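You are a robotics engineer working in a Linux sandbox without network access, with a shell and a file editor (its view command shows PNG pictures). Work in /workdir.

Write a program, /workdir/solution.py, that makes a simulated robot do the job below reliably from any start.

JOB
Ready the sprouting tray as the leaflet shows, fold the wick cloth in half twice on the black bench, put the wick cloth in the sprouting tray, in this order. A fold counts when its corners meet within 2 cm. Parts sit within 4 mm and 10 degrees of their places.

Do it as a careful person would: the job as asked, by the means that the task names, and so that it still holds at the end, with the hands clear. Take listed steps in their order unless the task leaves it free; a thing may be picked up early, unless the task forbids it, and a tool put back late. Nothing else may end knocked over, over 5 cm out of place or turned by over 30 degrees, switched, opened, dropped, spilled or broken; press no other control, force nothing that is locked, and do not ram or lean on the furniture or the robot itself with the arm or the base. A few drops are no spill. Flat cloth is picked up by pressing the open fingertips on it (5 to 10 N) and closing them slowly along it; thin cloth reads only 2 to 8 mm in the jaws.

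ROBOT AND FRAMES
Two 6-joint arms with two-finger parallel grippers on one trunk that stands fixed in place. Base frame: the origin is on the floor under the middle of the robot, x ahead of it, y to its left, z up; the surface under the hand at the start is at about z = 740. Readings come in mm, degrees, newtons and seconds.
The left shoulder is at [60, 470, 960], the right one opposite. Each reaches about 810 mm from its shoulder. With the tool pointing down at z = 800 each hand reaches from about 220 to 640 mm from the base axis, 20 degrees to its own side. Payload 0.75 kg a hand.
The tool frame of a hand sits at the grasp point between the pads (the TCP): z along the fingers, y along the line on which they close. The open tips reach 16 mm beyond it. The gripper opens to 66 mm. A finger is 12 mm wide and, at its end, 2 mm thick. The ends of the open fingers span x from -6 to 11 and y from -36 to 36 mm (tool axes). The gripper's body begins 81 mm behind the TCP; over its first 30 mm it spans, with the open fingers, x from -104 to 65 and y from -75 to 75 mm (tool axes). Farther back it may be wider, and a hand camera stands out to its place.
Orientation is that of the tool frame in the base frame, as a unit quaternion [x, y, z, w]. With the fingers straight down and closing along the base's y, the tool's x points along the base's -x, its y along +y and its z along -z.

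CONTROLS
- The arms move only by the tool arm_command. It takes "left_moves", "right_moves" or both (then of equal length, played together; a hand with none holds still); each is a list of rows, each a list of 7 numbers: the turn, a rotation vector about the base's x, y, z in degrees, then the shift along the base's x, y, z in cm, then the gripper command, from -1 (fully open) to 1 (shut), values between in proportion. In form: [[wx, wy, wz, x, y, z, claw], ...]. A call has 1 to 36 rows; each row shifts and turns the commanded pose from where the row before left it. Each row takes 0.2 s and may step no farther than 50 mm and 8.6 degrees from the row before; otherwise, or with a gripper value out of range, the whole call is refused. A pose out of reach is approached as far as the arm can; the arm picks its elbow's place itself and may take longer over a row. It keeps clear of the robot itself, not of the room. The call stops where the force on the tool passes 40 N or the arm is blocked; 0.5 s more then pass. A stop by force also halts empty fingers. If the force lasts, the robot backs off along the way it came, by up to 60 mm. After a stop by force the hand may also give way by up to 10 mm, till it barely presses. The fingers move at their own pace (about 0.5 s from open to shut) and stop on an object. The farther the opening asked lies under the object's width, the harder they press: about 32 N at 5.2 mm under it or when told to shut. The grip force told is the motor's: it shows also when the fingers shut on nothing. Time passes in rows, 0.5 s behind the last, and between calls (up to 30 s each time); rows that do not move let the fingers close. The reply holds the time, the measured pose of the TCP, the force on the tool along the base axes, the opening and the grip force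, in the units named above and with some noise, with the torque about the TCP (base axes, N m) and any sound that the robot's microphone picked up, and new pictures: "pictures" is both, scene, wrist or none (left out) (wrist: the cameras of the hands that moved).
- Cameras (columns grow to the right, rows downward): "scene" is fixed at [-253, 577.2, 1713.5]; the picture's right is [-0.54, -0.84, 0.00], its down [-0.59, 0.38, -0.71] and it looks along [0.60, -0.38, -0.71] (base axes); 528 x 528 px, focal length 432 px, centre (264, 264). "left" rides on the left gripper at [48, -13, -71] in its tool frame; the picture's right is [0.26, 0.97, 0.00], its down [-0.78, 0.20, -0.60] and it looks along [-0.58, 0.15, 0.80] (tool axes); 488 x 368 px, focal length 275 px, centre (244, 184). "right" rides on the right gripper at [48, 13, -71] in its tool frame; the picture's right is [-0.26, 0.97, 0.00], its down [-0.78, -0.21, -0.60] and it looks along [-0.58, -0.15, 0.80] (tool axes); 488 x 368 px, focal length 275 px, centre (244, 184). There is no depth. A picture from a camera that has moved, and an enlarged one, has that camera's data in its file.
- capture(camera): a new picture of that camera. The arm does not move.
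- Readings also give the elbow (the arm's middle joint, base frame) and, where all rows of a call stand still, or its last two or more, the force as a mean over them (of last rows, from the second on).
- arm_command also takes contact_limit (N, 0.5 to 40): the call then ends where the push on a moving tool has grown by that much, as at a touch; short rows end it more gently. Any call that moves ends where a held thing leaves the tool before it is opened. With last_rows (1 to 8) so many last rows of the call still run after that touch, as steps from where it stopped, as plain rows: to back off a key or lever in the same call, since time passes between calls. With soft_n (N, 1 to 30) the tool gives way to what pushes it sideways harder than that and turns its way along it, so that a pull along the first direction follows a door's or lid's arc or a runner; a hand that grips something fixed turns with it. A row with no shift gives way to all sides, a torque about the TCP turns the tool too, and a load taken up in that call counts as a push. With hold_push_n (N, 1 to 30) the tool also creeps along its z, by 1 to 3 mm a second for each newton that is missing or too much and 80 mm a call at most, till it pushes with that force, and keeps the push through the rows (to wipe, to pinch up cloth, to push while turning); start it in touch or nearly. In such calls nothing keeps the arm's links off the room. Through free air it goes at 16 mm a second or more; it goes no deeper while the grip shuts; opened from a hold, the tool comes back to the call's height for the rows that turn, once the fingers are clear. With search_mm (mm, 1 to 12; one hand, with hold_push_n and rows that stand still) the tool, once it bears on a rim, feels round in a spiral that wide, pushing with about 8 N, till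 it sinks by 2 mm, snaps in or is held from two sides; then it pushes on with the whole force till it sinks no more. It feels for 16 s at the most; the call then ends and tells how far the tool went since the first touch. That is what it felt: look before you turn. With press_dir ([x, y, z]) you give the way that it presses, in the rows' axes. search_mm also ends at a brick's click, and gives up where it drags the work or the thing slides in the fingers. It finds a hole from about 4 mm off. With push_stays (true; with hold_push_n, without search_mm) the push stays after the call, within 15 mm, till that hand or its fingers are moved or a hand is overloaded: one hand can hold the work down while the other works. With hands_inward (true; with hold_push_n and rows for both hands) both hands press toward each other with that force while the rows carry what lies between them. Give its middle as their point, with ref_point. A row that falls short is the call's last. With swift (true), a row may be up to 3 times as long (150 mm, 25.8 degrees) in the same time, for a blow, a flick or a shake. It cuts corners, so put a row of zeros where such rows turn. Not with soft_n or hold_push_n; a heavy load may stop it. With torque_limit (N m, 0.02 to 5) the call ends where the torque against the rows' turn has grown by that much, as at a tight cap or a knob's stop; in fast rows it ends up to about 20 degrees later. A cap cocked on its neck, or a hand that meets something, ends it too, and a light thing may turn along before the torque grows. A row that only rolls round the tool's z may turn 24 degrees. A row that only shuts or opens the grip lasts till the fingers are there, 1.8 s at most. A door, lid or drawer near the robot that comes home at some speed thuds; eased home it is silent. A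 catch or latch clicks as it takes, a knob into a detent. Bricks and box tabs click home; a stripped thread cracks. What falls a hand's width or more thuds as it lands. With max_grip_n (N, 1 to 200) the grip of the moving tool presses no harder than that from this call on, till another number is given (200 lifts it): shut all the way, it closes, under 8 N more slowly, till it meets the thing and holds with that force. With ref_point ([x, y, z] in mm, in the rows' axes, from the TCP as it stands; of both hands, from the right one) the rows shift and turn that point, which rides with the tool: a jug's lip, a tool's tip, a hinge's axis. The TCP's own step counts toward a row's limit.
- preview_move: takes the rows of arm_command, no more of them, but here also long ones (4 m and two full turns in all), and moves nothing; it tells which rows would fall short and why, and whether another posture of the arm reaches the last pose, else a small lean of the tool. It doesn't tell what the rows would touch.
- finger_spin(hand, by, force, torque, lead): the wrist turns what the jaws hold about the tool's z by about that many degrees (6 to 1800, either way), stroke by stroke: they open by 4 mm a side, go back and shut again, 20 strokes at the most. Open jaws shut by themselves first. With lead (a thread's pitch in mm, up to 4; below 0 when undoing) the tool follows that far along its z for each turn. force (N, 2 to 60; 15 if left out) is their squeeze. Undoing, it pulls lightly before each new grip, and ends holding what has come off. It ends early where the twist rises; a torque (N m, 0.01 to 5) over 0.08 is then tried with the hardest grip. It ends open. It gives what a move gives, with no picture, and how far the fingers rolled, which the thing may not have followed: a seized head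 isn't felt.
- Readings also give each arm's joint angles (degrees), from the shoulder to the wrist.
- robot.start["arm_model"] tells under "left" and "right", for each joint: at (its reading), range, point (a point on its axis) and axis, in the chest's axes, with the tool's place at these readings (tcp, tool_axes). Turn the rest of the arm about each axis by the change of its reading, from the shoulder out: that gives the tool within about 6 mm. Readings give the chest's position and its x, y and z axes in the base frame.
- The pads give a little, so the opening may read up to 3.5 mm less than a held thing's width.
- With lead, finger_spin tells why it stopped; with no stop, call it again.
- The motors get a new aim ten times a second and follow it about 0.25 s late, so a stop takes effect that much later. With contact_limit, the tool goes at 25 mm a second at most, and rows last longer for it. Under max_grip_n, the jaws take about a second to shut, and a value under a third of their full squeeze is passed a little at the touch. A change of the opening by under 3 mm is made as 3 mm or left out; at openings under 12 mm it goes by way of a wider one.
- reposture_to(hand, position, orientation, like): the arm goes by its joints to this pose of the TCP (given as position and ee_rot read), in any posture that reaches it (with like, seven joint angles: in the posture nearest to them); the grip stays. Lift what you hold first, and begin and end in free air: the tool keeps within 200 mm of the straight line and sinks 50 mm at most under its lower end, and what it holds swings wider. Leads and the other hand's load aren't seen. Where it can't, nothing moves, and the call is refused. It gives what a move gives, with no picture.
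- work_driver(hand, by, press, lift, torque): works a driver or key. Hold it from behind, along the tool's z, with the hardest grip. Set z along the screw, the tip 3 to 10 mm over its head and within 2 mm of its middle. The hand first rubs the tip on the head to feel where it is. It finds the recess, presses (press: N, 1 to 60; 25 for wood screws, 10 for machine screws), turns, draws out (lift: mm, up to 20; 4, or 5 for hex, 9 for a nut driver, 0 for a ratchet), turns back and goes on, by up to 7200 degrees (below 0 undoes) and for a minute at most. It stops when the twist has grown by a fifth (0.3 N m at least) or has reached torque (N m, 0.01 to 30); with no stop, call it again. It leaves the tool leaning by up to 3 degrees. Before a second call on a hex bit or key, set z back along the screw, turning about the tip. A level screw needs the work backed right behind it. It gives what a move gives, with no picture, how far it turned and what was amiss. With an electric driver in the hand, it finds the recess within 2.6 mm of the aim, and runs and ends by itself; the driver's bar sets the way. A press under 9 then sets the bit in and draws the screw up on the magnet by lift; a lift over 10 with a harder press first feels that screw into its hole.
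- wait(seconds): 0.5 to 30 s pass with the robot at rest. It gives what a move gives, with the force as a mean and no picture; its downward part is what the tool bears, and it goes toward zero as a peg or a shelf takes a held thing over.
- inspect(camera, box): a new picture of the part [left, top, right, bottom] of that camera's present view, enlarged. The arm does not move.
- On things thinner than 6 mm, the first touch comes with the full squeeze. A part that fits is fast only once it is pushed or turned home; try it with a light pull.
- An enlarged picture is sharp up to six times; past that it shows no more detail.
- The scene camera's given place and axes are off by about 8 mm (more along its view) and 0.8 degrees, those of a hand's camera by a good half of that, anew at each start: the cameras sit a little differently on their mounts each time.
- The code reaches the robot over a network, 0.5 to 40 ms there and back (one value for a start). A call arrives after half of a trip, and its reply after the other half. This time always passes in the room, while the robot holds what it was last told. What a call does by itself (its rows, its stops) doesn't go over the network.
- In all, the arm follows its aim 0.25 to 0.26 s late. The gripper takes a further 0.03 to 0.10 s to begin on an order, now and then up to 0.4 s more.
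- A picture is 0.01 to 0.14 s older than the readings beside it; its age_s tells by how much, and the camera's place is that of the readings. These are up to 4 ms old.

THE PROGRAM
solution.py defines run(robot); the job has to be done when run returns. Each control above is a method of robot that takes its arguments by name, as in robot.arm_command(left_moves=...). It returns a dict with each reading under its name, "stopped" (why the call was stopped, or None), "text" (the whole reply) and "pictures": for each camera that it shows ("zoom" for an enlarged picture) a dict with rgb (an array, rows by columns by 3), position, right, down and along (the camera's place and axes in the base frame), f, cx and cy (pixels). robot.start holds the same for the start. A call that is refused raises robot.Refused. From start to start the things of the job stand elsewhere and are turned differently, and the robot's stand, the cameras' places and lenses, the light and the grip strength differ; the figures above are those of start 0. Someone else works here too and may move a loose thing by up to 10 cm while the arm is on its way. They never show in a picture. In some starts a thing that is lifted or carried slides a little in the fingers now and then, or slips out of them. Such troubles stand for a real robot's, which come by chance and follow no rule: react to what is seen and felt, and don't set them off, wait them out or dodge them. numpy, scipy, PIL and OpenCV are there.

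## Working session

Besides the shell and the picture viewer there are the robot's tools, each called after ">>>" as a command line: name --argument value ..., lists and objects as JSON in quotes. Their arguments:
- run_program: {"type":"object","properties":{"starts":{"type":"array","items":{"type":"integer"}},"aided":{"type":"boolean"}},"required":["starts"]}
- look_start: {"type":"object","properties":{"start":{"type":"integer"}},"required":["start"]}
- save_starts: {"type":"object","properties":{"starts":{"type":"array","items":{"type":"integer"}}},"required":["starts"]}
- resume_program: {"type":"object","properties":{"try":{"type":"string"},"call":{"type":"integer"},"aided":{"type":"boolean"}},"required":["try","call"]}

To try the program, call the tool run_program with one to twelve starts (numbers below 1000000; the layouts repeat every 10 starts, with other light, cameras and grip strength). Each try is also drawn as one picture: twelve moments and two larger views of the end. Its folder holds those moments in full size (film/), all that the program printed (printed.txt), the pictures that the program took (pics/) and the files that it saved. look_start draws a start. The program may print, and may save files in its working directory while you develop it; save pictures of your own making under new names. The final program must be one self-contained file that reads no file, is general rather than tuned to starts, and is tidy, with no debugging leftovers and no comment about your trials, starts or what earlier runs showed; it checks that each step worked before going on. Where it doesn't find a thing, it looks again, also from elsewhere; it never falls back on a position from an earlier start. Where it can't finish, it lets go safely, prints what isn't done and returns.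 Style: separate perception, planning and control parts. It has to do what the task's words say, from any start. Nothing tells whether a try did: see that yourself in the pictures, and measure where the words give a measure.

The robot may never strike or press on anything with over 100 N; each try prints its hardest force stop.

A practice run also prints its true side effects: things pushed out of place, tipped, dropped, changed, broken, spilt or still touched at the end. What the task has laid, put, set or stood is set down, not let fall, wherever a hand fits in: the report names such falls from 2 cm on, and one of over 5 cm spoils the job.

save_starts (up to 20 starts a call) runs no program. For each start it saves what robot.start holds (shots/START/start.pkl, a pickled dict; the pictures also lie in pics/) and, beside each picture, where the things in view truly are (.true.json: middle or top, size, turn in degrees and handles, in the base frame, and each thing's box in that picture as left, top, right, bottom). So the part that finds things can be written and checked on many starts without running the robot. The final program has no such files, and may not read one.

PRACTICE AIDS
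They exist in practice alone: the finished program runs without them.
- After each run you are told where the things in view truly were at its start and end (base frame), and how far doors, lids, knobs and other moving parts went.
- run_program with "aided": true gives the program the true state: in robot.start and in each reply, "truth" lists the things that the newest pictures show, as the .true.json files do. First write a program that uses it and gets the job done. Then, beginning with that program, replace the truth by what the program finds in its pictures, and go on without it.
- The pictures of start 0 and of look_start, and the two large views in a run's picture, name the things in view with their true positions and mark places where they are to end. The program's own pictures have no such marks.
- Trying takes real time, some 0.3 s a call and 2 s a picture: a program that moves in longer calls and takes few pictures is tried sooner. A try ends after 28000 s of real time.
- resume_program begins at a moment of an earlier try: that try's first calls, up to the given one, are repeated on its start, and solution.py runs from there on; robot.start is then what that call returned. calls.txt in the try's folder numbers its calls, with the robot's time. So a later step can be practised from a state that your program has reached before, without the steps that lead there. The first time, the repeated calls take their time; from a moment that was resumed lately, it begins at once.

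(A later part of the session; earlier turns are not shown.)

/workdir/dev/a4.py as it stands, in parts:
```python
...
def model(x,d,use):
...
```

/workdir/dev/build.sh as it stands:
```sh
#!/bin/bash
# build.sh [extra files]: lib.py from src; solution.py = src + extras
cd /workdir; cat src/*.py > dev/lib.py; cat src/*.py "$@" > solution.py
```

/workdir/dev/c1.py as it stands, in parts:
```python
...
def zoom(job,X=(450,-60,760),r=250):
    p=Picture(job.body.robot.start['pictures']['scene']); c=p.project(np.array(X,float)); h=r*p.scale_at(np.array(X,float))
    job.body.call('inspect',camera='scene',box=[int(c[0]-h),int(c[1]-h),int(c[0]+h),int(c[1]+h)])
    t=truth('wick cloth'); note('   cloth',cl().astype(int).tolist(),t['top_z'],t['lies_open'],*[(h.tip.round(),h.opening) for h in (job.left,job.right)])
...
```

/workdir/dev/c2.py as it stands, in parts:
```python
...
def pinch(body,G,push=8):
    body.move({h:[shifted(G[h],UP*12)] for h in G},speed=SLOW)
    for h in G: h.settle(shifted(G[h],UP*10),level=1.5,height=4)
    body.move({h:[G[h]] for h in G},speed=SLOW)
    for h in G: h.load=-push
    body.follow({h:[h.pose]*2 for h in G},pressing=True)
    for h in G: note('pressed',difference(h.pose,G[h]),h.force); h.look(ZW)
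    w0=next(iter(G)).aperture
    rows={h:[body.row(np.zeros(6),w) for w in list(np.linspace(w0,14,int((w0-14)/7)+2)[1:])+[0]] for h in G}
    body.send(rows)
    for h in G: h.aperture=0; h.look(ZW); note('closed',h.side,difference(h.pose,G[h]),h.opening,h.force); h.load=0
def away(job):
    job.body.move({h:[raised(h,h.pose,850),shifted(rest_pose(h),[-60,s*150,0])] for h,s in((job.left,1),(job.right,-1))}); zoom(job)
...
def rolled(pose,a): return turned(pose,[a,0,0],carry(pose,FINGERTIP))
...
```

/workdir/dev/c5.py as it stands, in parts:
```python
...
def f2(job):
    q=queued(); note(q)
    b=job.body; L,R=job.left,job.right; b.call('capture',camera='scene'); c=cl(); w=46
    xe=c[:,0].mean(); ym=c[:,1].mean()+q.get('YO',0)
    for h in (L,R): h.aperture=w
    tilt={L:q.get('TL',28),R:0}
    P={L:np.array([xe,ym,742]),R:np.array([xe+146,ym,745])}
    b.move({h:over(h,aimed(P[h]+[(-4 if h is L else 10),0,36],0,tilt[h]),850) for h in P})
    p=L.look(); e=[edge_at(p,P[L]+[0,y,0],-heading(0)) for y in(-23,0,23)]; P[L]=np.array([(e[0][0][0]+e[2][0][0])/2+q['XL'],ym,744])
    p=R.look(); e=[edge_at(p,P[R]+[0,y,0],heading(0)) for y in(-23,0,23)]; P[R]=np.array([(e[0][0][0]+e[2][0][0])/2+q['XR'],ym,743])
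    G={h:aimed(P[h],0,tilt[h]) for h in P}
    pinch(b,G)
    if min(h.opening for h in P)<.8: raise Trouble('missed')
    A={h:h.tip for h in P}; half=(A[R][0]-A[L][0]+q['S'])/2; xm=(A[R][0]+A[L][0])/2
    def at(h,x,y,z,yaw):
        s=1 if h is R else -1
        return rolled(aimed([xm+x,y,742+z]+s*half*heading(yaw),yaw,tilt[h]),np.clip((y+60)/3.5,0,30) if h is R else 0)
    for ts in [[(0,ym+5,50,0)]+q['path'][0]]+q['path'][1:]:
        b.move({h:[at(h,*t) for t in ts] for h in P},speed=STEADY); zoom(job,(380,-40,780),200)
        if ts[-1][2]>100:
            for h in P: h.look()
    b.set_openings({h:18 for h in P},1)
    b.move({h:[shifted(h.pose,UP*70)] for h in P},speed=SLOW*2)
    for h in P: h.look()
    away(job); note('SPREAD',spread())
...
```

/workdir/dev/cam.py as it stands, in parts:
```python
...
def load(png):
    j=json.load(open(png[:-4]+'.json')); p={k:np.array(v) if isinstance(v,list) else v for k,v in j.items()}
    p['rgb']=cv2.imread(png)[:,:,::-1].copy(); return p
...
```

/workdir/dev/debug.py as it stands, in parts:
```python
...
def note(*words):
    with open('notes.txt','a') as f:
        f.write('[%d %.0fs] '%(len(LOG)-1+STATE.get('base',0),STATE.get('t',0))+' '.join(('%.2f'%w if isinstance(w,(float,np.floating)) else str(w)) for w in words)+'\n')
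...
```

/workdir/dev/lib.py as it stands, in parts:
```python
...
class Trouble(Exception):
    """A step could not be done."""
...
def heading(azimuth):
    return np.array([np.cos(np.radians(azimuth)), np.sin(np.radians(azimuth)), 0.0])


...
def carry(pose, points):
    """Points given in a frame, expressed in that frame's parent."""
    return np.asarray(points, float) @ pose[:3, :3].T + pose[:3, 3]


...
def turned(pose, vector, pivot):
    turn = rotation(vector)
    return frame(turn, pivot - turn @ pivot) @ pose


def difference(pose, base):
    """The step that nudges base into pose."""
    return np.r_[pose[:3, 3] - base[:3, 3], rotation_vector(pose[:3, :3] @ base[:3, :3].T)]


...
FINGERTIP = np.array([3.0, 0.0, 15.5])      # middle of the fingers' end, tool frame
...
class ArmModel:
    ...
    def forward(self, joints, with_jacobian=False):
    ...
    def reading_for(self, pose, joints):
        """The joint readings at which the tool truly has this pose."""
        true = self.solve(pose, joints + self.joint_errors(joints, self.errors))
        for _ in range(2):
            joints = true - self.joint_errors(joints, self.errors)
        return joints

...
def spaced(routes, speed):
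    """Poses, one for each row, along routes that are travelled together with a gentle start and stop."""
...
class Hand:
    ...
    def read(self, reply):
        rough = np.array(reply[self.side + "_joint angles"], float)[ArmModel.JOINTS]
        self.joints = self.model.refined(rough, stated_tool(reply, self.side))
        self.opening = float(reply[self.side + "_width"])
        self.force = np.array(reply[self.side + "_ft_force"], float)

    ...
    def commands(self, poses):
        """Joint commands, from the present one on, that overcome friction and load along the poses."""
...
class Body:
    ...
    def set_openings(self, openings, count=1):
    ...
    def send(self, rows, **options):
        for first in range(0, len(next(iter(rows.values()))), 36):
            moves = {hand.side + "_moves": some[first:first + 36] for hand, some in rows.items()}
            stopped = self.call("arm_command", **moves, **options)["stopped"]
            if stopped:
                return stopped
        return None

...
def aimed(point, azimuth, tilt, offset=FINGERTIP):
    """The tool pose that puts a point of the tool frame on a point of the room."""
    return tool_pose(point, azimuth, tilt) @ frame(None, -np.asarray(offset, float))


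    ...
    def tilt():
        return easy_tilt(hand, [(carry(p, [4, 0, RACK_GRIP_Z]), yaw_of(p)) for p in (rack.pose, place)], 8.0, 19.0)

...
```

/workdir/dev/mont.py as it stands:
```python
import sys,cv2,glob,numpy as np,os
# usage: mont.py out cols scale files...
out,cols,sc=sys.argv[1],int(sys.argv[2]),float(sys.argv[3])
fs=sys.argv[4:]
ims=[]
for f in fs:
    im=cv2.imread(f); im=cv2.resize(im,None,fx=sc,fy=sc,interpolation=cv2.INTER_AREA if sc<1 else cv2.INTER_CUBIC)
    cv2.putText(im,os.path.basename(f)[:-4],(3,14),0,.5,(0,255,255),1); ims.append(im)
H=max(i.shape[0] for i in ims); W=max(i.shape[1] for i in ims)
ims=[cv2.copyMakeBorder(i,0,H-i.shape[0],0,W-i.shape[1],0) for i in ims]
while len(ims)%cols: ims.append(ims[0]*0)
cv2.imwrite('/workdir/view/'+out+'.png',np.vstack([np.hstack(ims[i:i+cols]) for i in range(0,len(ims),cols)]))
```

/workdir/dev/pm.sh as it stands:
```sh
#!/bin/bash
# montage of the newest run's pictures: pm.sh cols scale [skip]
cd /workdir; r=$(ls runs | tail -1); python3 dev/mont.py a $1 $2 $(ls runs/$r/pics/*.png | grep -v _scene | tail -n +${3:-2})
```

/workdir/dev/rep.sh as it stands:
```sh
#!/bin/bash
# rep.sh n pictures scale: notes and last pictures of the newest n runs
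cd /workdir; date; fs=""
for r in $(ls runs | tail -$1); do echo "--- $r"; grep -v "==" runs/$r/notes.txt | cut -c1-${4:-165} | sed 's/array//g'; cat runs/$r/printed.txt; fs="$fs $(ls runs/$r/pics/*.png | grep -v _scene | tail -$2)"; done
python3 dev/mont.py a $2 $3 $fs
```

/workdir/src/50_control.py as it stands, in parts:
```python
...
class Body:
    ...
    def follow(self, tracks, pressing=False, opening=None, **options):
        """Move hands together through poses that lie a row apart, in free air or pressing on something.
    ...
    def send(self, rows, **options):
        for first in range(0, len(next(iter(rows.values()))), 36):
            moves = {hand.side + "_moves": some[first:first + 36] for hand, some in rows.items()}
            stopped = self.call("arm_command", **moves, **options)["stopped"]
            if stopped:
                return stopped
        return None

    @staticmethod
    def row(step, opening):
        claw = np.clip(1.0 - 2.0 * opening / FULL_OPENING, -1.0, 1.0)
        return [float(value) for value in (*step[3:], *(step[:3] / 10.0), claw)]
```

View /workdir/view/a.png

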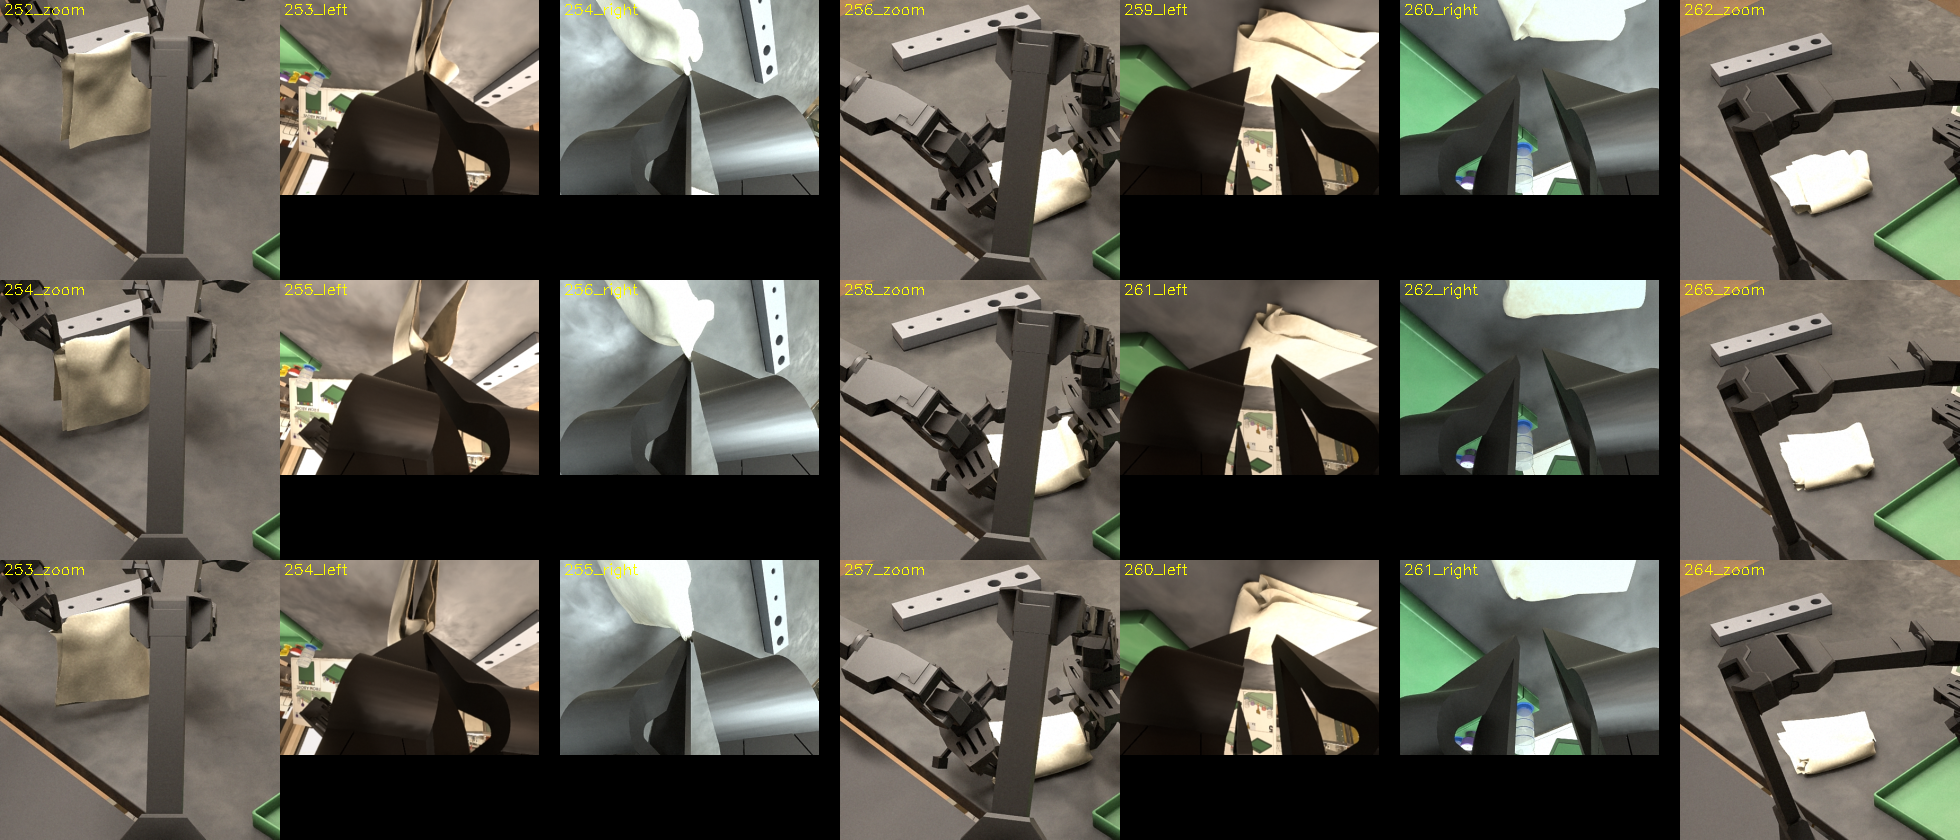

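```bash
cd /workdir; python3 - <<'E'
s=open('dev/c5.py').read()
s=s.replace("""    def at(h,x,y,z,yaw):
        s=1 if h is R else -1
        return rolled(aimed([xm+x,y,742+z]+s*half*heading(yaw),yaw,tilt[h]),np.clip((y+60)/3.5,0,30) if h is R else 0)
    for ts in [[(0,ym+5,50,0)]+q['path'][0]]+q['path'][1:]:""","""    def at(h,x,y,z,yaw,lean=0):
        s=1 if h is R else -1
        p=aimed([x,y,742+z]+s*half*heading(yaw),yaw,tilt[h])
        return turned(p,heading(yaw)*lean,carry(p,FINGERTIP))
    for ts in [[(xm,ym,50,0)]+q['path'][0]]+q['path'][1:]:""")
s=s.replace("zoom(job,(380,-40,780),200)\n        if ts[-1][2]>100:","zoom(job,(340,-30,760),200)\n        if ts[-1][2]>100:")
s=s.replace("""    body.send(rows)""","")
open('dev/c5.py','w').write(s)
s=open('dev/c2.py').read()
s=s.replace("    body.send(rows)\n","    if body.send(rows): body.set_openings({h:0 for h in G})\n")
open('dev/c2.py','w').write(s)
E
cat > dev/cfg.py <<'E'
RESUME=('034_start3','peek'); PLAN=['f2']; Q0=44
PA=[[(380,-50,160,-10),(340,-20,175,-50),(255,0,175,-90,-10),(245,0,110,-90,-20)],[(250,0,25,-90,-25)],[(340,0,18,-90,-25)],[(410,0,15,-90,-15),(460,0,10,-90,-5)]]
QUEUE=[dict(XL=13,XR=-2,S=12,YO=0,path=PA)]
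E
dev/build.sh dev/debug.py dev/c1.py dev/c2.py dev/c5.py dev/cfg.py
```

```text
(no output)
```

>>> resume_program --try "034_start3" --call 200 --aided true

```text
start 3: the program ran to its end; ended at 299 s after 15 calls; force stops 0; side effects: wick cloth is still touched; picture: runs/044_start3/film.png
truly, at the start (base frame, mm): sprouting tray middle [488.0, -394.0, 753.0], turned -87.0 degrees; drip feeder middle [664.0, 218.0, 789.0], turned -105.0 degrees; dial thermometer middle [479.0, 269.0, 769.0], turned -105.0 degrees; name stake middle [571.0, 244.0, 774.0], turned -105.0 degrees; moisture meter middle [525.0, 256.0, 769.0], turned -105.0 degrees; drip feeder middle [618.0, 231.0, 789.0], turned -105.0 degrees; wick cloth middle [486.0, -56.0, 740.0], its own corners [[325.0, 97.0, 741.0], [333.0, -206.0, 741.0], [637.0, -203.0, 741.0], [629.0, 99.0, 741.0]], 100% lying open; black bench top [615.0, -95.0, 740.0], turned -90.0 degrees; sprouting tray top [466.0, -395.0, 744.0], turned -87.0 degrees
truly, at the end (base frame, mm): sprouting tray middle [486.0, -394.0, 753.0], turned -87.0 degrees; drip feeder middle [591.0, -296.0, 789.0], turned -86.0 degrees; dial thermometer middle [593.0, -342.0, 769.0], turned -86.0 degrees; name stake middle [596.0, -388.0, 774.0], turned -87.0 degrees; moisture meter middle [598.0, -434.0, 769.0], turned -88.0 degrees; drip feeder middle [601.0, -479.0, 789.0], turned -87.0 degrees; wick cloth middle [390.0, -63.0, 743.0], its own corners [[306.0, 82.0, 741.0], [343.0, -211.0, 742.0], [345.0, -216.0, 741.0], [308.0, 73.0, 741.0]], 48% lying open; black bench top [615.0, -95.0, 740.0], turned -90.0 degrees; sprouting tray top [465.0, -395.0, 744.0], turned -87.0 degrees; socket block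 middle [570.0, 246.0, 753.0], turned -105.0 degrees; leaflet middle [820.0, -319.0, 873.0], turned -84.0 degrees
Traceback (most recent call last):
  File "solution.py", line 1326, in run
    steps[name]() if name in steps else globals()[name](job)
                                        ~~~~~~~~~~~~~~~^^^^^
  File "solution.py", line 1444, in f2
    if min(h.opening for h in P)<.8: raise Trouble('missed')
                                     ^^^^^^^^^^^^^^^^^^^^^^^
<run_path>.Trouble: missed
```

```bash
cd /workdir; dev/rep.sh 1 9 0.9;  dev/pm.sh 5 0.75 8
```

```text
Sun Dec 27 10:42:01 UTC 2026
--- 044_start3
[200 0s] {'XL': 13, 'XR': -2, 'S': 12, 'YO': 0, 'path': [[(380, -50, 160, -10), (340, -20, 175, -50), (255, 0, 175, -90, -10), (245, 0, 110, -90, -20)], [(250, 0, 25
[209 290s] pressed [-0.3 -1.   0.2 -1.   1.3  1.1] [-0.3  4.3 12. ]
[210 290s] pressed [-1.6 -2.1 -1.5  0.1  0.  -0.2] [7.  6.1 9. ]
[212 293s]    stop: stopped in row 5 (right hand): the held thing left the tool; the commanded pose is now the measured one
[214 298s] closed left [-1.9 -1.3 -0.1 -0.9  1.6  1.3] 0.00 [ 2.2 -4.7 -0.1]
[215 298s] closed right [-2.9 -2.3 -1.4 -0.2  0.2  0.2] 1.60 [1.4 2.4 0.7]
Traceback (most recent call last):
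  File "solution.py", line 1326, in run
    steps[name]() if name in steps else globals()[name](job)
                                        ~~~~~~~~~~~~~~~^^^^^
  File "solution.py", line 1444, in f2
    if min(h.opening for h in P)<.8: raise Trouble('missed')
                                     ^^^^^^^^^^^^^^^^^^^^^^^
<run_path>.Trouble: missed
Traceback (most recent call last):
  File "/workdir/dev/mont.py", line 9, in <module>
    H=max(i.shape[0] for i in ims); W=max(i.shape[1] for i in ims)
ValueError: max() iterable argument is empty
```

View /workdir/view/a.png

```text
read_image /workdir/view/a.png failed: ret.returncode=1, ret.stderr=b'convert: the picture is 4275x475 pixels; each side may be at most 4096\n'
```

```bash
cd /workdir; python3 - <<'E'
s=open('src/50_control.py').read()
s=s.replace("""            if stopped:
                return stopped
        return None
""","""            if stopped:
                for hand in rows:
                    hand.slack, hand.sag, hand.strain = np.zeros((3, 6))
                return stopped
        return None
""")
open('src/50_control.py','w').write(s)
s=open('dev/c2.py').read()
a=s.index("    for h in G: h.load=-push"); b=s.index("def away")
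s=s[:a]+"""    for _ in range(3):
        for h in G: h.load=-push
        body.follow({h:[h.pose]*2 for h in G},pressing=True)
        w0=max(h.opening for h in G); n=max(int((w0-14)/7)+1,1)
        rows={h:[body.row(np.zeros(6),w) for w in list(np.linspace(h.opening,min(h.opening,14),n+1)[1:])+[0]] for h in G}
        for h in G: h.aperture=0
        if not body.send(rows): break
    for h in G: note('closed',h.side,difference(h.pose,G[h]),h.opening,h.force); h.load=0
"""+s[b:]
open('dev/c2.py','w').write(s)
E
sed -i 's/Q0=44/Q0=45/' dev/cfg.py; dev/build.sh dev/debug.py dev/c1.py dev/c2.py dev/c5.py dev/cfg.py
```

```text
(no output)
```

>>> resume_program --try "034_start3" --call 200 --aided true

```text
start 3: the program ran to its end; ended at 320 s after 29 calls; force stops 0; side effects: wick cloth is still touched; picture: runs/045_start3/film.png
truly, at the start (base frame, mm): sprouting tray middle [488.0, -394.0, 753.0], turned -87.0 degrees; drip feeder middle [664.0, 218.0, 789.0], turned -105.0 degrees; dial thermometer middle [479.0, 269.0, 769.0], turned -105.0 degrees; name stake middle [571.0, 244.0, 774.0], turned -105.0 degrees; moisture meter middle [525.0, 256.0, 769.0], turned -105.0 degrees; drip feeder middle [618.0, 231.0, 789.0], turned -105.0 degrees; wick cloth middle [486.0, -56.0, 740.0], its own corners [[325.0, 97.0, 741.0], [333.0, -206.0, 741.0], [637.0, -203.0, 741.0], [629.0, 99.0, 741.0]], 100% lying open; black bench top [615.0, -95.0, 740.0], turned -90.0 degrees; sprouting tray top [466.0, -395.0, 744.0], turned -87.0 degrees
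truly, at the end (base frame, mm): sprouting tray middle [486.0, -394.0, 753.0], turned -87.0 degrees; drip feeder middle [591.0, -296.0, 789.0], turned -86.0 degrees; dial thermometer middle [593.0, -342.0, 769.0], turned -86.0 degrees; name stake middle [596.0, -388.0, 774.0], turned -87.0 degrees; moisture meter middle [598.0, -434.0, 769.0], turned -88.0 degrees; drip feeder middle [601.0, -479.0, 789.0], turned -87.0 degrees; wick cloth middle [308.0, -539.0, 905.0], its own corners [[278.0, -544.0, 817.0], [281.0, -564.0, 827.0], [331.0, -517.0, 797.0], [301.0, -539.0, 799.0]], 12% lying open; black bench top [615.0, -95.0, 740.0], turned -90.0 degrees; sprouting tray top [465.0, -395.0, 744.0], turned -87.0 degrees
```

```bash
cd /workdir; dev/rep.sh 1 9 0.3;  dev/pm.sh 5 0.75 4
```

```text
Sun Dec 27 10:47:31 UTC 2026
--- 045_start3
[200 0s] {'XL': 13, 'XR': -2, 'S': 12, 'YO': 0, 'path': [[(380, -50, 160, -10), (340, -20, 175, -50), (255, 0, 175, -90, -10), (245, 0, 110, -90, -20)], [(250, 0, 25
[210 292s]    stop: stopped in row 4 (right hand): the held thing left the tool; the commanded pose is now the measured one
[212 295s] closed left [ 0.1  0.2  0.1 -1.8  3.   3. ] 1.20 [ 0.2 -1.5  1. ]
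[212 295s] closed right [-2.1 -1.8 -1.5  0.1 -0.   0.2] 8.00 [5.  4.5 9.4]
[215 305s]    cloth [[231, 71, 718], [228, 70, 726], [283, -76, 741], [290, -16, 742]] 870.00 0.16 (([244.,  71., 855.]), 0.0) (([247., -69., 856.]), 1.6)
[219 307s]    cloth [[227, 43, 635], [231, 65, 639], [262, -95, 562], [265, -25, 749]] 782.00 0.14 (([249.,  70., 768.]), 0.0) (([248., -71., 767.]), 1.6)
[221 309s]    cloth [[232, 55, 688], [232, 53, 692], [243, -115, 628], [296, -19, 745]] 774.00 0.26 (([337.,  70., 760.]), 0.0) (([337., -71., 758.]), 1.6)
[222 312s]    stop: stopped in row 7 (left hand): the held thing left the tool; the commanded pose is now the measured one
[223 312s]    cloth [[300, 45, 741], [302, 45, 742], [258, -142, 741], [391, -19, 746]] 770.00 0.35 (([440.,  74., 749.]), 0.0) (([442., -73., 752.]), 1.6)
[229 320s]    cloth [[278, -545, 817], [282, -564, 827], [330, -517, 797], [300, -539, 799]] 1013.00 0.12 (([329., 547., 995.]), 18.0) (([ 328., -544., 100
[229 320s] SPREAD 67.18
```

View /workdir/view/a.png

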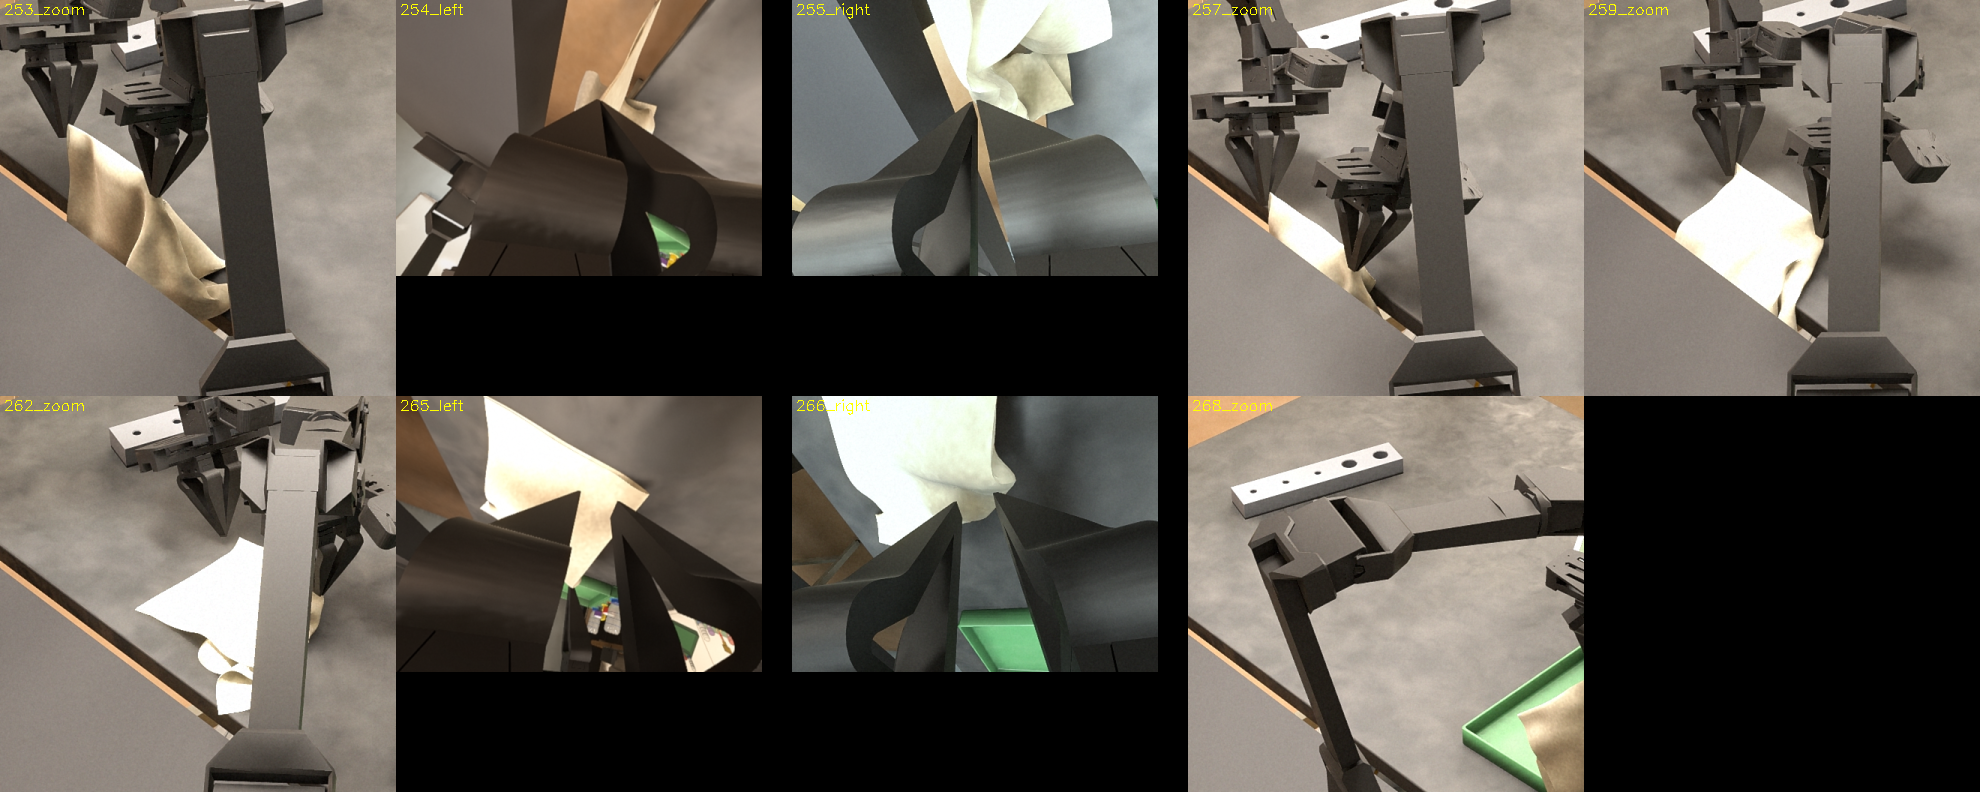

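```bash
cd /workdir; python3 - <<'E'
s=open('dev/c2.py').read()
s=s.replace("        for h in G: h.load=-push\n        body.follow({h:[h.pose]*2 for h in G},pressing=True)","        for h in G: h.load=-push; h.aperture=max(h.opening,12) if _ else h.aperture\n        body.follow({h:[h.pose]*2 for h in G},pressing=True)")
open('dev/c2.py','w').write(s)
s=open('dev/c5.py').read()
s=s.replace("        if ts[-1][2]>100:\n","        if min(h.opening for h in P)<.8: raise Trouble('lost')\n        if ts[-1][2]>100:\n")
open('dev/c5.py','w').write(s)
E
sed -i 's/Q0=45/Q0=46/' dev/cfg.py; dev/build.sh dev/debug.py dev/c1.py dev/c2.py dev/c5.py dev/cfg.py
```

```text
(no output)
```

>>> resume_program --try "034_start3" --call 200 --aided true

```text
start 3: the program ran to its end; ended at 292 s after 9 calls; force stops 0; side effects: wick cloth is still touched; picture: runs/046_start3/film.png
truly, at the start (base frame, mm): sprouting tray middle [488.0, -394.0, 753.0], turned -87.0 degrees; drip feeder middle [664.0, 218.0, 789.0], turned -105.0 degrees; dial thermometer middle [479.0, 269.0, 769.0], turned -105.0 degrees; name stake middle [571.0, 244.0, 774.0], turned -105.0 degrees; moisture meter middle [525.0, 256.0, 769.0], turned -105.0 degrees; drip feeder middle [618.0, 231.0, 789.0], turned -105.0 degrees; wick cloth middle [486.0, -56.0, 740.0], its own corners [[325.0, 97.0, 741.0], [333.0, -206.0, 741.0], [637.0, -203.0, 741.0], [629.0, 99.0, 741.0]], 100% lying open; black bench top [615.0, -95.0, 740.0], turned -90.0 degrees; sprouting tray top [466.0, -395.0, 744.0], turned -87.0 degrees
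truly, at the end (base frame, mm): sprouting tray middle [486.0, -394.0, 753.0], turned -87.0 degrees; drip feeder middle [591.0, -296.0, 789.0], turned -86.0 degrees; dial thermometer middle [593.0, -342.0, 769.0], turned -86.0 degrees; name stake middle [596.0, -388.0, 774.0], turned -87.0 degrees; moisture meter middle [598.0, -434.0, 769.0], turned -88.0 degrees; drip feeder middle [601.0, -479.0, 789.0], turned -87.0 degrees; wick cloth middle [391.0, -64.0, 743.0], its own corners [[310.0, 84.0, 741.0], [347.0, -216.0, 742.0], [349.0, -218.0, 741.0], [314.0, 76.0, 741.0]], 48% lying open; black bench top [615.0, -95.0, 740.0], turned -90.0 degrees; sprouting tray top [465.0, -395.0, 744.0], turned -87.0 degrees; socket block middle [570.0, 246.0, 753.0], turned -105.0 degrees; leaflet middle [820.0, -319.0, 873.0], turned -84.0 degrees
Traceback (most recent call last):
  File "solution.py", line 1328, in run
    steps[name]() if name in steps else globals()[name](job)
                                        ~~~~~~~~~~~~~~~^^^^^
  File "solution.py", line 1447, in f2
    if min(h.opening for h in P)<.8: raise Trouble('missed')
                                     ^^^^^^^^^^^^^^^^^^^^^^^
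<run_path>.Trouble: missed
```

```bash
cd /workdir; dev/rep.sh 1 9 0.3;  dev/pm.sh 5 0.75 4
```

```text
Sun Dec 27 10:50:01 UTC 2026
--- 046_start3
[200 0s] {'XL': 13, 'XR': -2, 'S': 12, 'YO': 0, 'path': [[(380, -50, 160, -10), (340, -20, 175, -50), (255, 0, 175, -90, -10), (245, 0, 110, -90, -20)], [(250, 0, 25
[209 292s] closed left [-0.7  1.8 -0.4 -1.2  2.   2.2] 0.00 [-0.5  0.  13.7]
[209 292s] closed right [-4.1 -1.9 -1.7 -0.4  0.5  0.2] 1.60 [-2.6 -2.5 10.9]
Traceback (most recent call last):
  File "solution.py", line 1328, in run
    steps[name]() if name in steps else globals()[name](job)
                                        ~~~~~~~~~~~~~~~^^^^^
  File "solution.py", line 1447, in f2
    if min(h.opening for h in P)<.8: raise Trouble('missed')
                                     ^^^^^^^^^^^^^^^^^^^^^^^
<run_path>.Trouble: missed
Traceback (most recent call last):
  File "/workdir/dev/mont.py", line 9, in <module>
    H=max(i.shape[0] for i in ims); W=max(i.shape[1] for i in ims)
ValueError: max() iterable argument is empty
```

View /workdir/view/a.png

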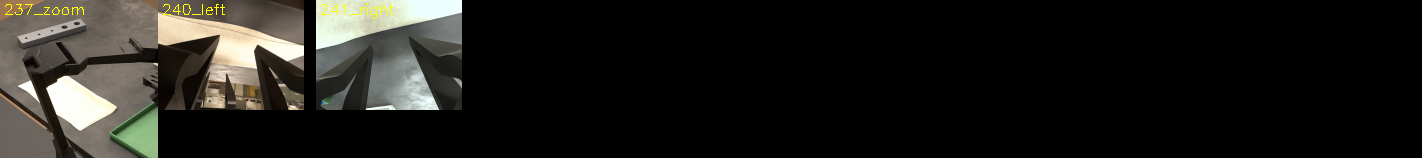

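```bash
cd /workdir; p=runs/045_start3/pics; python3 dev/mont.py a 3 1.25 $p/254_left.png $p/255_right.png $p/266_right.png runs/045_start3/film/05*.png runs/039_start3/pics/24[01]_*.png; python3 - <<'E'
import json
for s in (0,3,6):
  for t in json.load(open(f'/workdir/shots/{s}/pics/000_scene.true.json')):
    if 'bench' in t['name']: print(t)
E
```

```text
Traceback (most recent call last):
  File "<stdin>", line 4, in <module>
TypeError: string indices must be integers, not 'str'
```

View /workdir/view/a.png

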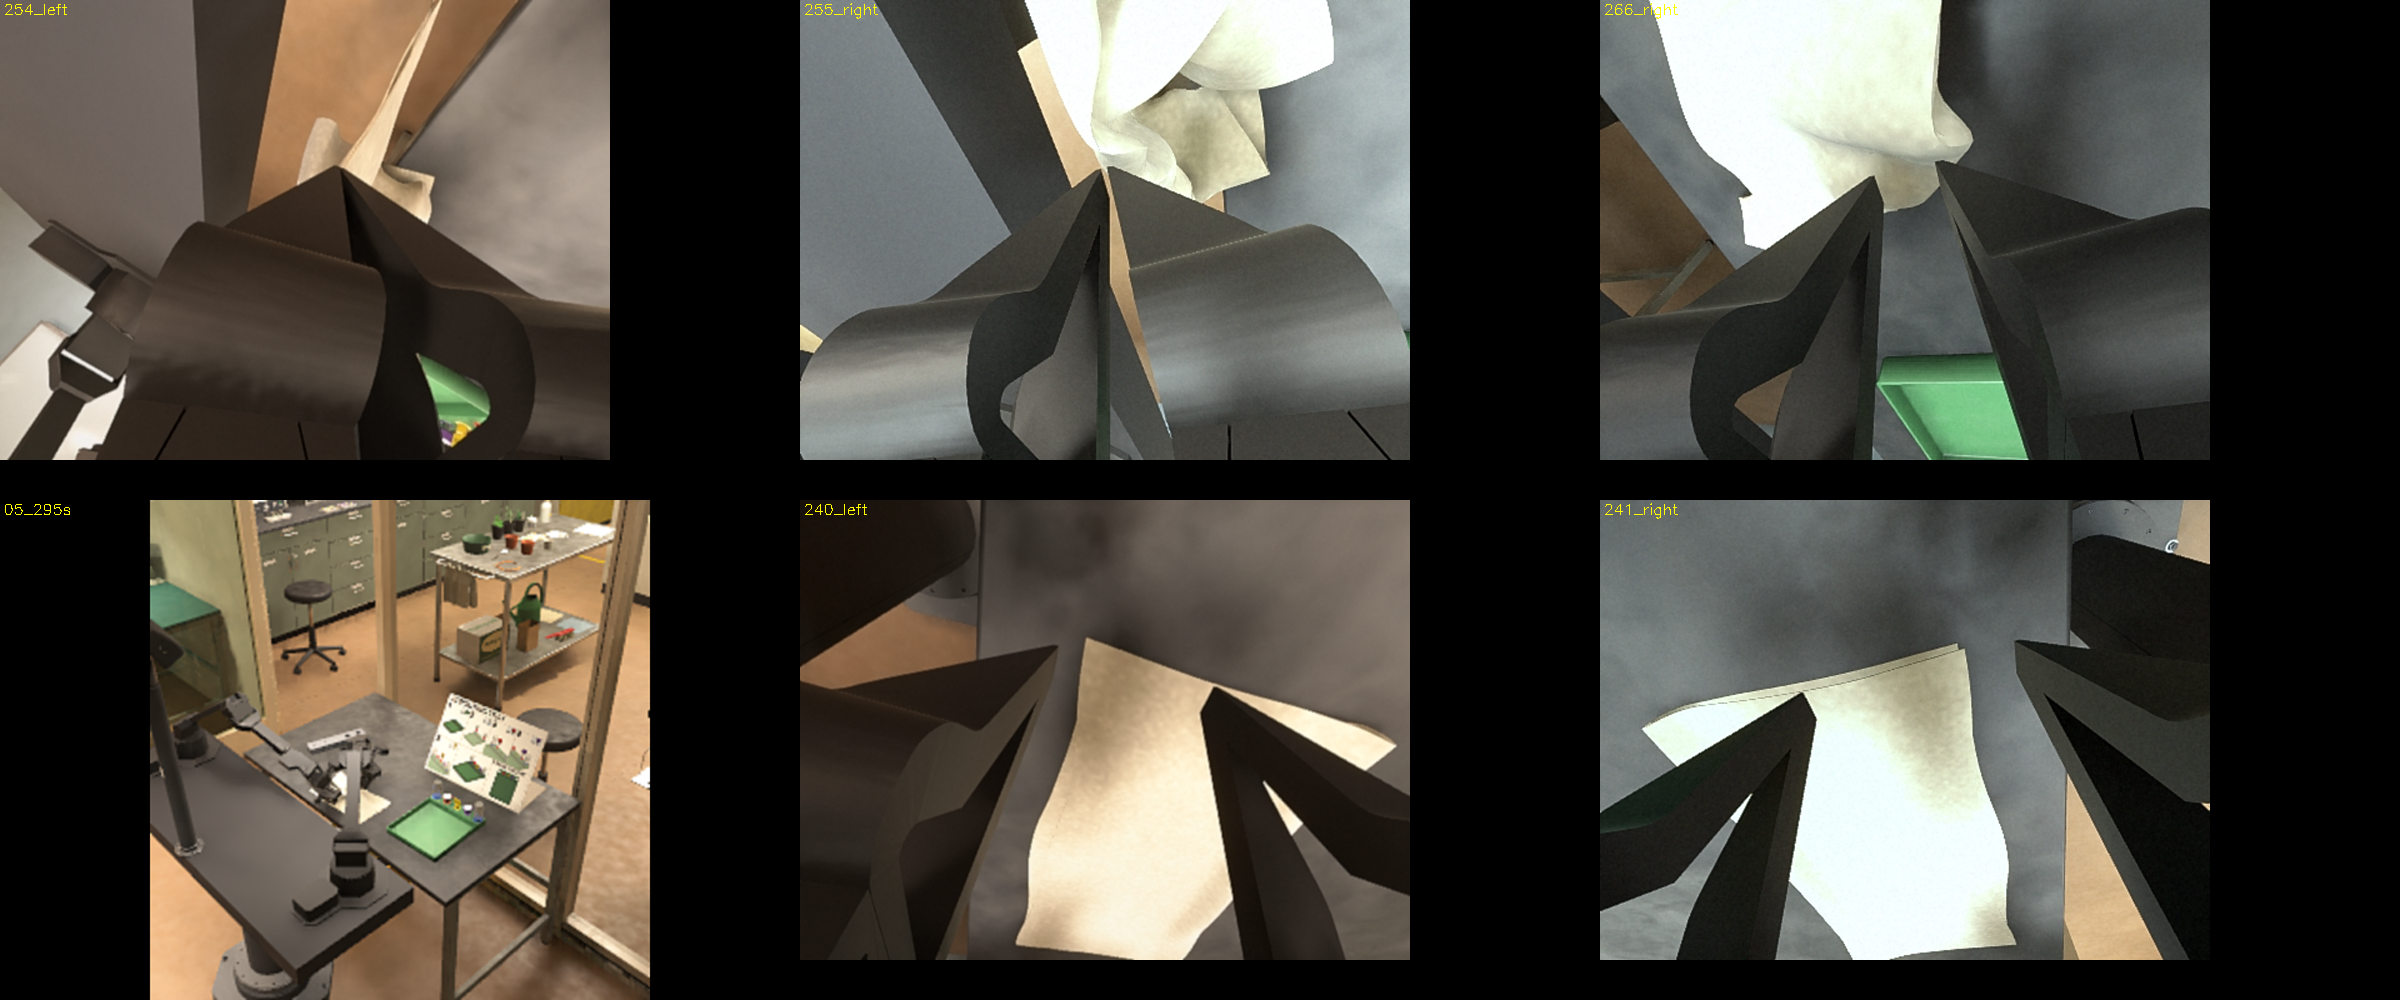

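```bash
cd /workdir; cat > dev/c6.py <<'E'

def leaned(pose,vector): return turned(pose,vector,carry(pose,FINGERTIP))
def preview(h,poses):
    cm=h.commands(poses); aims=[h.model.forward(j) for j in cm]
    rows=[h.body.row(difference(b,a),20) for a,b in zip(aims,aims[1:])]
    return h.body.robot.preview_move(**{h.side+'_moves':rows})['text']
def probe(job):
    L,R=job.left,job.right
    def pv(name,h,*poses):
        route=spaced([[h.pose,*poses]],200)[0]
        s=h.slack.copy(); note(name,preview(h,route)[:330].replace('\n',' ')); h.slack=s
    for x,t in ((265,0),(265,-15),(245,0),(225,0)):
        for z in (750,900):
            pv(f'L az0 x{x} t{t} z{z}',L,aimed([350,100,900],0,0),aimed([350,-20,z],0,t),aimed([x,-20,z],0,t))
    for x in (265,245):
      for az in (-180,0):
        pv(f'L faces az{az} x{x}',L,aimed([350,100,900],az/2,0),leaned(aimed([350,10,760],az,0),[-40,0,0]),leaned(aimed([x,10,745],az,0),[-40,0,0]))
        pv(f'R faces az{az} x{x}',R,aimed([350,-200,900],-az/2,0),leaned(aimed([350,-130,760],-az,0),[40,0,0]),leaned(aimed([x,-130,745],-az,0),[40,0,0]))
    note(L.model.limits,R.model.limits)
    for h,s,y in((L,1,10),(R,-1,-130)):
        for a0 in(180,0,-180):
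            for d in(1,-1):
                q=h.model.reading_for(aimed([350,y+s*100,900],a0/2,0),h.joints); out=[]
                for k in np.linspace(0,1,7):
                    p=leaned(aimed([407-142*np.cos(k*np.pi),y,745+120*np.sin(k*np.pi)],a0+d*180*k,0),[-40*s,0,0]); q=h.model.reading_for(p,q); out.append(q.round())
                note(h.side,a0,d,out[0],out[3],out[6])
E
cat > dev/cfg.py <<'E'
RESUME=('034_start3','peek'); PLAN=['probe']
E
dev/build.sh dev/debug.py dev/c1.py dev/c2.py dev/c5.py dev/c6.py dev/cfg.py
```

```text
(no output)
```

>>> resume_program --try "034_start3" --call 200

```text
start 3: the program ran to its end; ended at 280 s after 16 calls; force stops 0; side effects: none; picture: runs/047_start3/film.png
truly, at the start (base frame, mm): sprouting tray middle [488.0, -394.0, 753.0], turned -87.0 degrees; drip feeder middle [664.0, 218.0, 789.0], turned -105.0 degrees; dial thermometer middle [479.0, 269.0, 769.0], turned -105.0 degrees; name stake middle [571.0, 244.0, 774.0], turned -105.0 degrees; moisture meter middle [525.0, 256.0, 769.0], turned -105.0 degrees; drip feeder middle [618.0, 231.0, 789.0], turned -105.0 degrees; wick cloth middle [486.0, -56.0, 740.0], its own corners [[325.0, 97.0, 741.0], [333.0, -206.0, 741.0], [637.0, -203.0, 741.0], [629.0, 99.0, 741.0]], 100% lying open; black bench top [615.0, -95.0, 740.0], turned -90.0 degrees; sprouting tray top [466.0, -395.0, 744.0], turned -87.0 degrees
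truly, at the end (base frame, mm): sprouting tray middle [486.0, -394.0, 753.0], turned -87.0 degrees; name stake middle [596.0, -388.0, 774.0], turned -87.0 degrees; moisture meter middle [598.0, -434.0, 769.0], turned -88.0 degrees; drip feeder middle [601.0, -479.0, 789.0], turned -87.0 degrees; wick cloth middle [384.0, -56.0, 741.0], its own corners [[310.0, 100.0, 741.0], [310.0, -203.0, 742.0], [312.0, -206.0, 741.0], [316.0, 96.0, 741.0]], 53% lying open; black bench top [615.0, -95.0, 740.0], turned -90.0 degrees; sprouting tray top [465.0, -395.0, 744.0], turned -87.0 degrees
```

```bash
cd /workdir; grep -v "text:" runs/047*/notes.txt | cut -c1-300
```

```text
[200 0s] == probe
[201 0s] L az0 x265 t0 z750 every row is in reach
[202 0s] L az0 x265 t0 z900 every row is in reach
[203 0s] L az0 x265 t-15 z750 every row is in reach
[204 0s] L az0 x265 t-15 z900 every row is in reach
[205 0s] L az0 x245 t0 z750 every row is in reach
[206 0s] L az0 x245 t0 z900 every row is in reach
[207 0s] L az0 x225 t0 z750 every row is in reach
[208 0s] L az0 x225 t0 z900 every row is in reach
[209 0s] L faces az-180 x265 left hand would fall short: row 7, 8 (row 7: joint 6 at its end (1 is at the shoulder); short by 40.0 mm and 11.0 degrees; no clear posture reaches the last pose from here; it does with the tool turned by [15.0, -1.0, 0.0] degrees about the base axes)
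[210 0s] R faces az-180 x265 right hand would fall short: row 6, 7, 8 (row 6: joint 6 at its end (1 is at the shoulder); short by 14.0 mm and 8.0 degrees; no clear posture reaches the last pose from here; it does with the tool turned by [-15.0, -1.0, -1.0] degrees about the base axes)
[211 0s] L faces az0 x265 every row is in reach
[212 0s] R faces az0 x265 every row is in reach
[213 0s] L faces az-180 x245 left hand would fall short: row 7, 8 (row 7: joint 6 at its end (1 is at the shoulder); short by 59.0 mm and 11.0 degrees; no clear posture reaches the last pose from here; it does with the tool turned by [15.0, -1.0, 0.0] degrees about the base axes)
[214 0s] R faces az-180 x245 right hand would fall short: row 6, 7, 8 (row 6: joint 6 at its end (1 is at the shoulder); short by 17.0 mm and 11.0 degrees; no clear posture reaches the last pose from here; it does with the tool turned by [-15.0, -1.0, 0.0] degrees about the base axes)
[215 0s] L faces az0 x245 every row is in reach
[216 0s] R faces az0 x245 every row is in reach
[216 0s] [[-175.  175.]
 [-104.   70.]
 [   2.  178.]
 [-175.  175.]
 [-105.  126.]
 [-175.  175.]] [[-175.  175.]
 [-104.   70.]
 [   2.  178.]
 [-175.  175.]
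 [-105.  126.]
 [-175.  175.]]
[216 0s] left 180 1 [ 58.  36. 113. 103.  21. 140.] [ 43.  33.  86.  47.  41. 281.] [ 33.  71.  37.  42.  55. 372.]
[216 0s] left 180 -1 [ 58.  36. 113. 103.  21. 140.] [43. 33. 87. 48. 41. 99.] [33. 71. 37. 42. 55. 12.]
[216 0s] left 0 1 [ 57.  37. 112. 100.  21. -38.] [43. 33. 87. 48. 41. 99.] [ 34.  69.  41.  43.  54. 191.]
[216 0s] left 0 -1 [ 57.  37. 112. 100.  21. -38.] [ 43.  33.  86.  47.  41. -79.] [  34.   69.   41.   43.   54. -169.]
[216 0s] left -180 1 [  58.   36.  113.  103.   21. -220.] [ 43.  33.  86.  47.  41. -79.] [33. 71. 37. 42. 55. 12.]
[216 0s] left -180 -1 [  58.   36.  113.  103.   21. -220.] [  43.   33.   87.   48.   41. -261.] [  33.   71.   37.   42.   55. -348.]
[216 0s] right 180 1 [  45.   28.  134.  113.   31. -248.] [  30.   22.  107.   54.   44. -283.] [  22.   56.   67.   49.   52. -372.]
[216 0s] right 180 -1 [  45.   28.  134.  113.   31. -248.] [  30.   22.  106.   53.   44. -101.] [ 22.  56.  67.  49.  52. -12.]
[216 0s] right 0 1 [ 44.  29. 133. 111.  31. -67.] [  30.   22.  106.   53.   44. -101.] [  23.   55.   69.   50.   51. -193.]
[216 0s] right 0 -1 [ 44.  29. 133. 111.  31. -67.] [ 30.  22. 107.  54.  44.  77.] [ 23.  55.  69.  50.  51. 167.]
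[216 0s] right -180 1 [ 45.  28. 134. 113.  31. 112.] [ 30.  22. 107.  54.  44.  77.] [ 22.  56.  67.  49.  52. -12.]
[216 0s] right -180 -1 [ 45.  28. 134. 113.  31. 112.] [ 30.  22. 106.  53.  44. 259.] [ 22.  56.  67.  49.  52. 348.]
[216 0s] == done probe 
```

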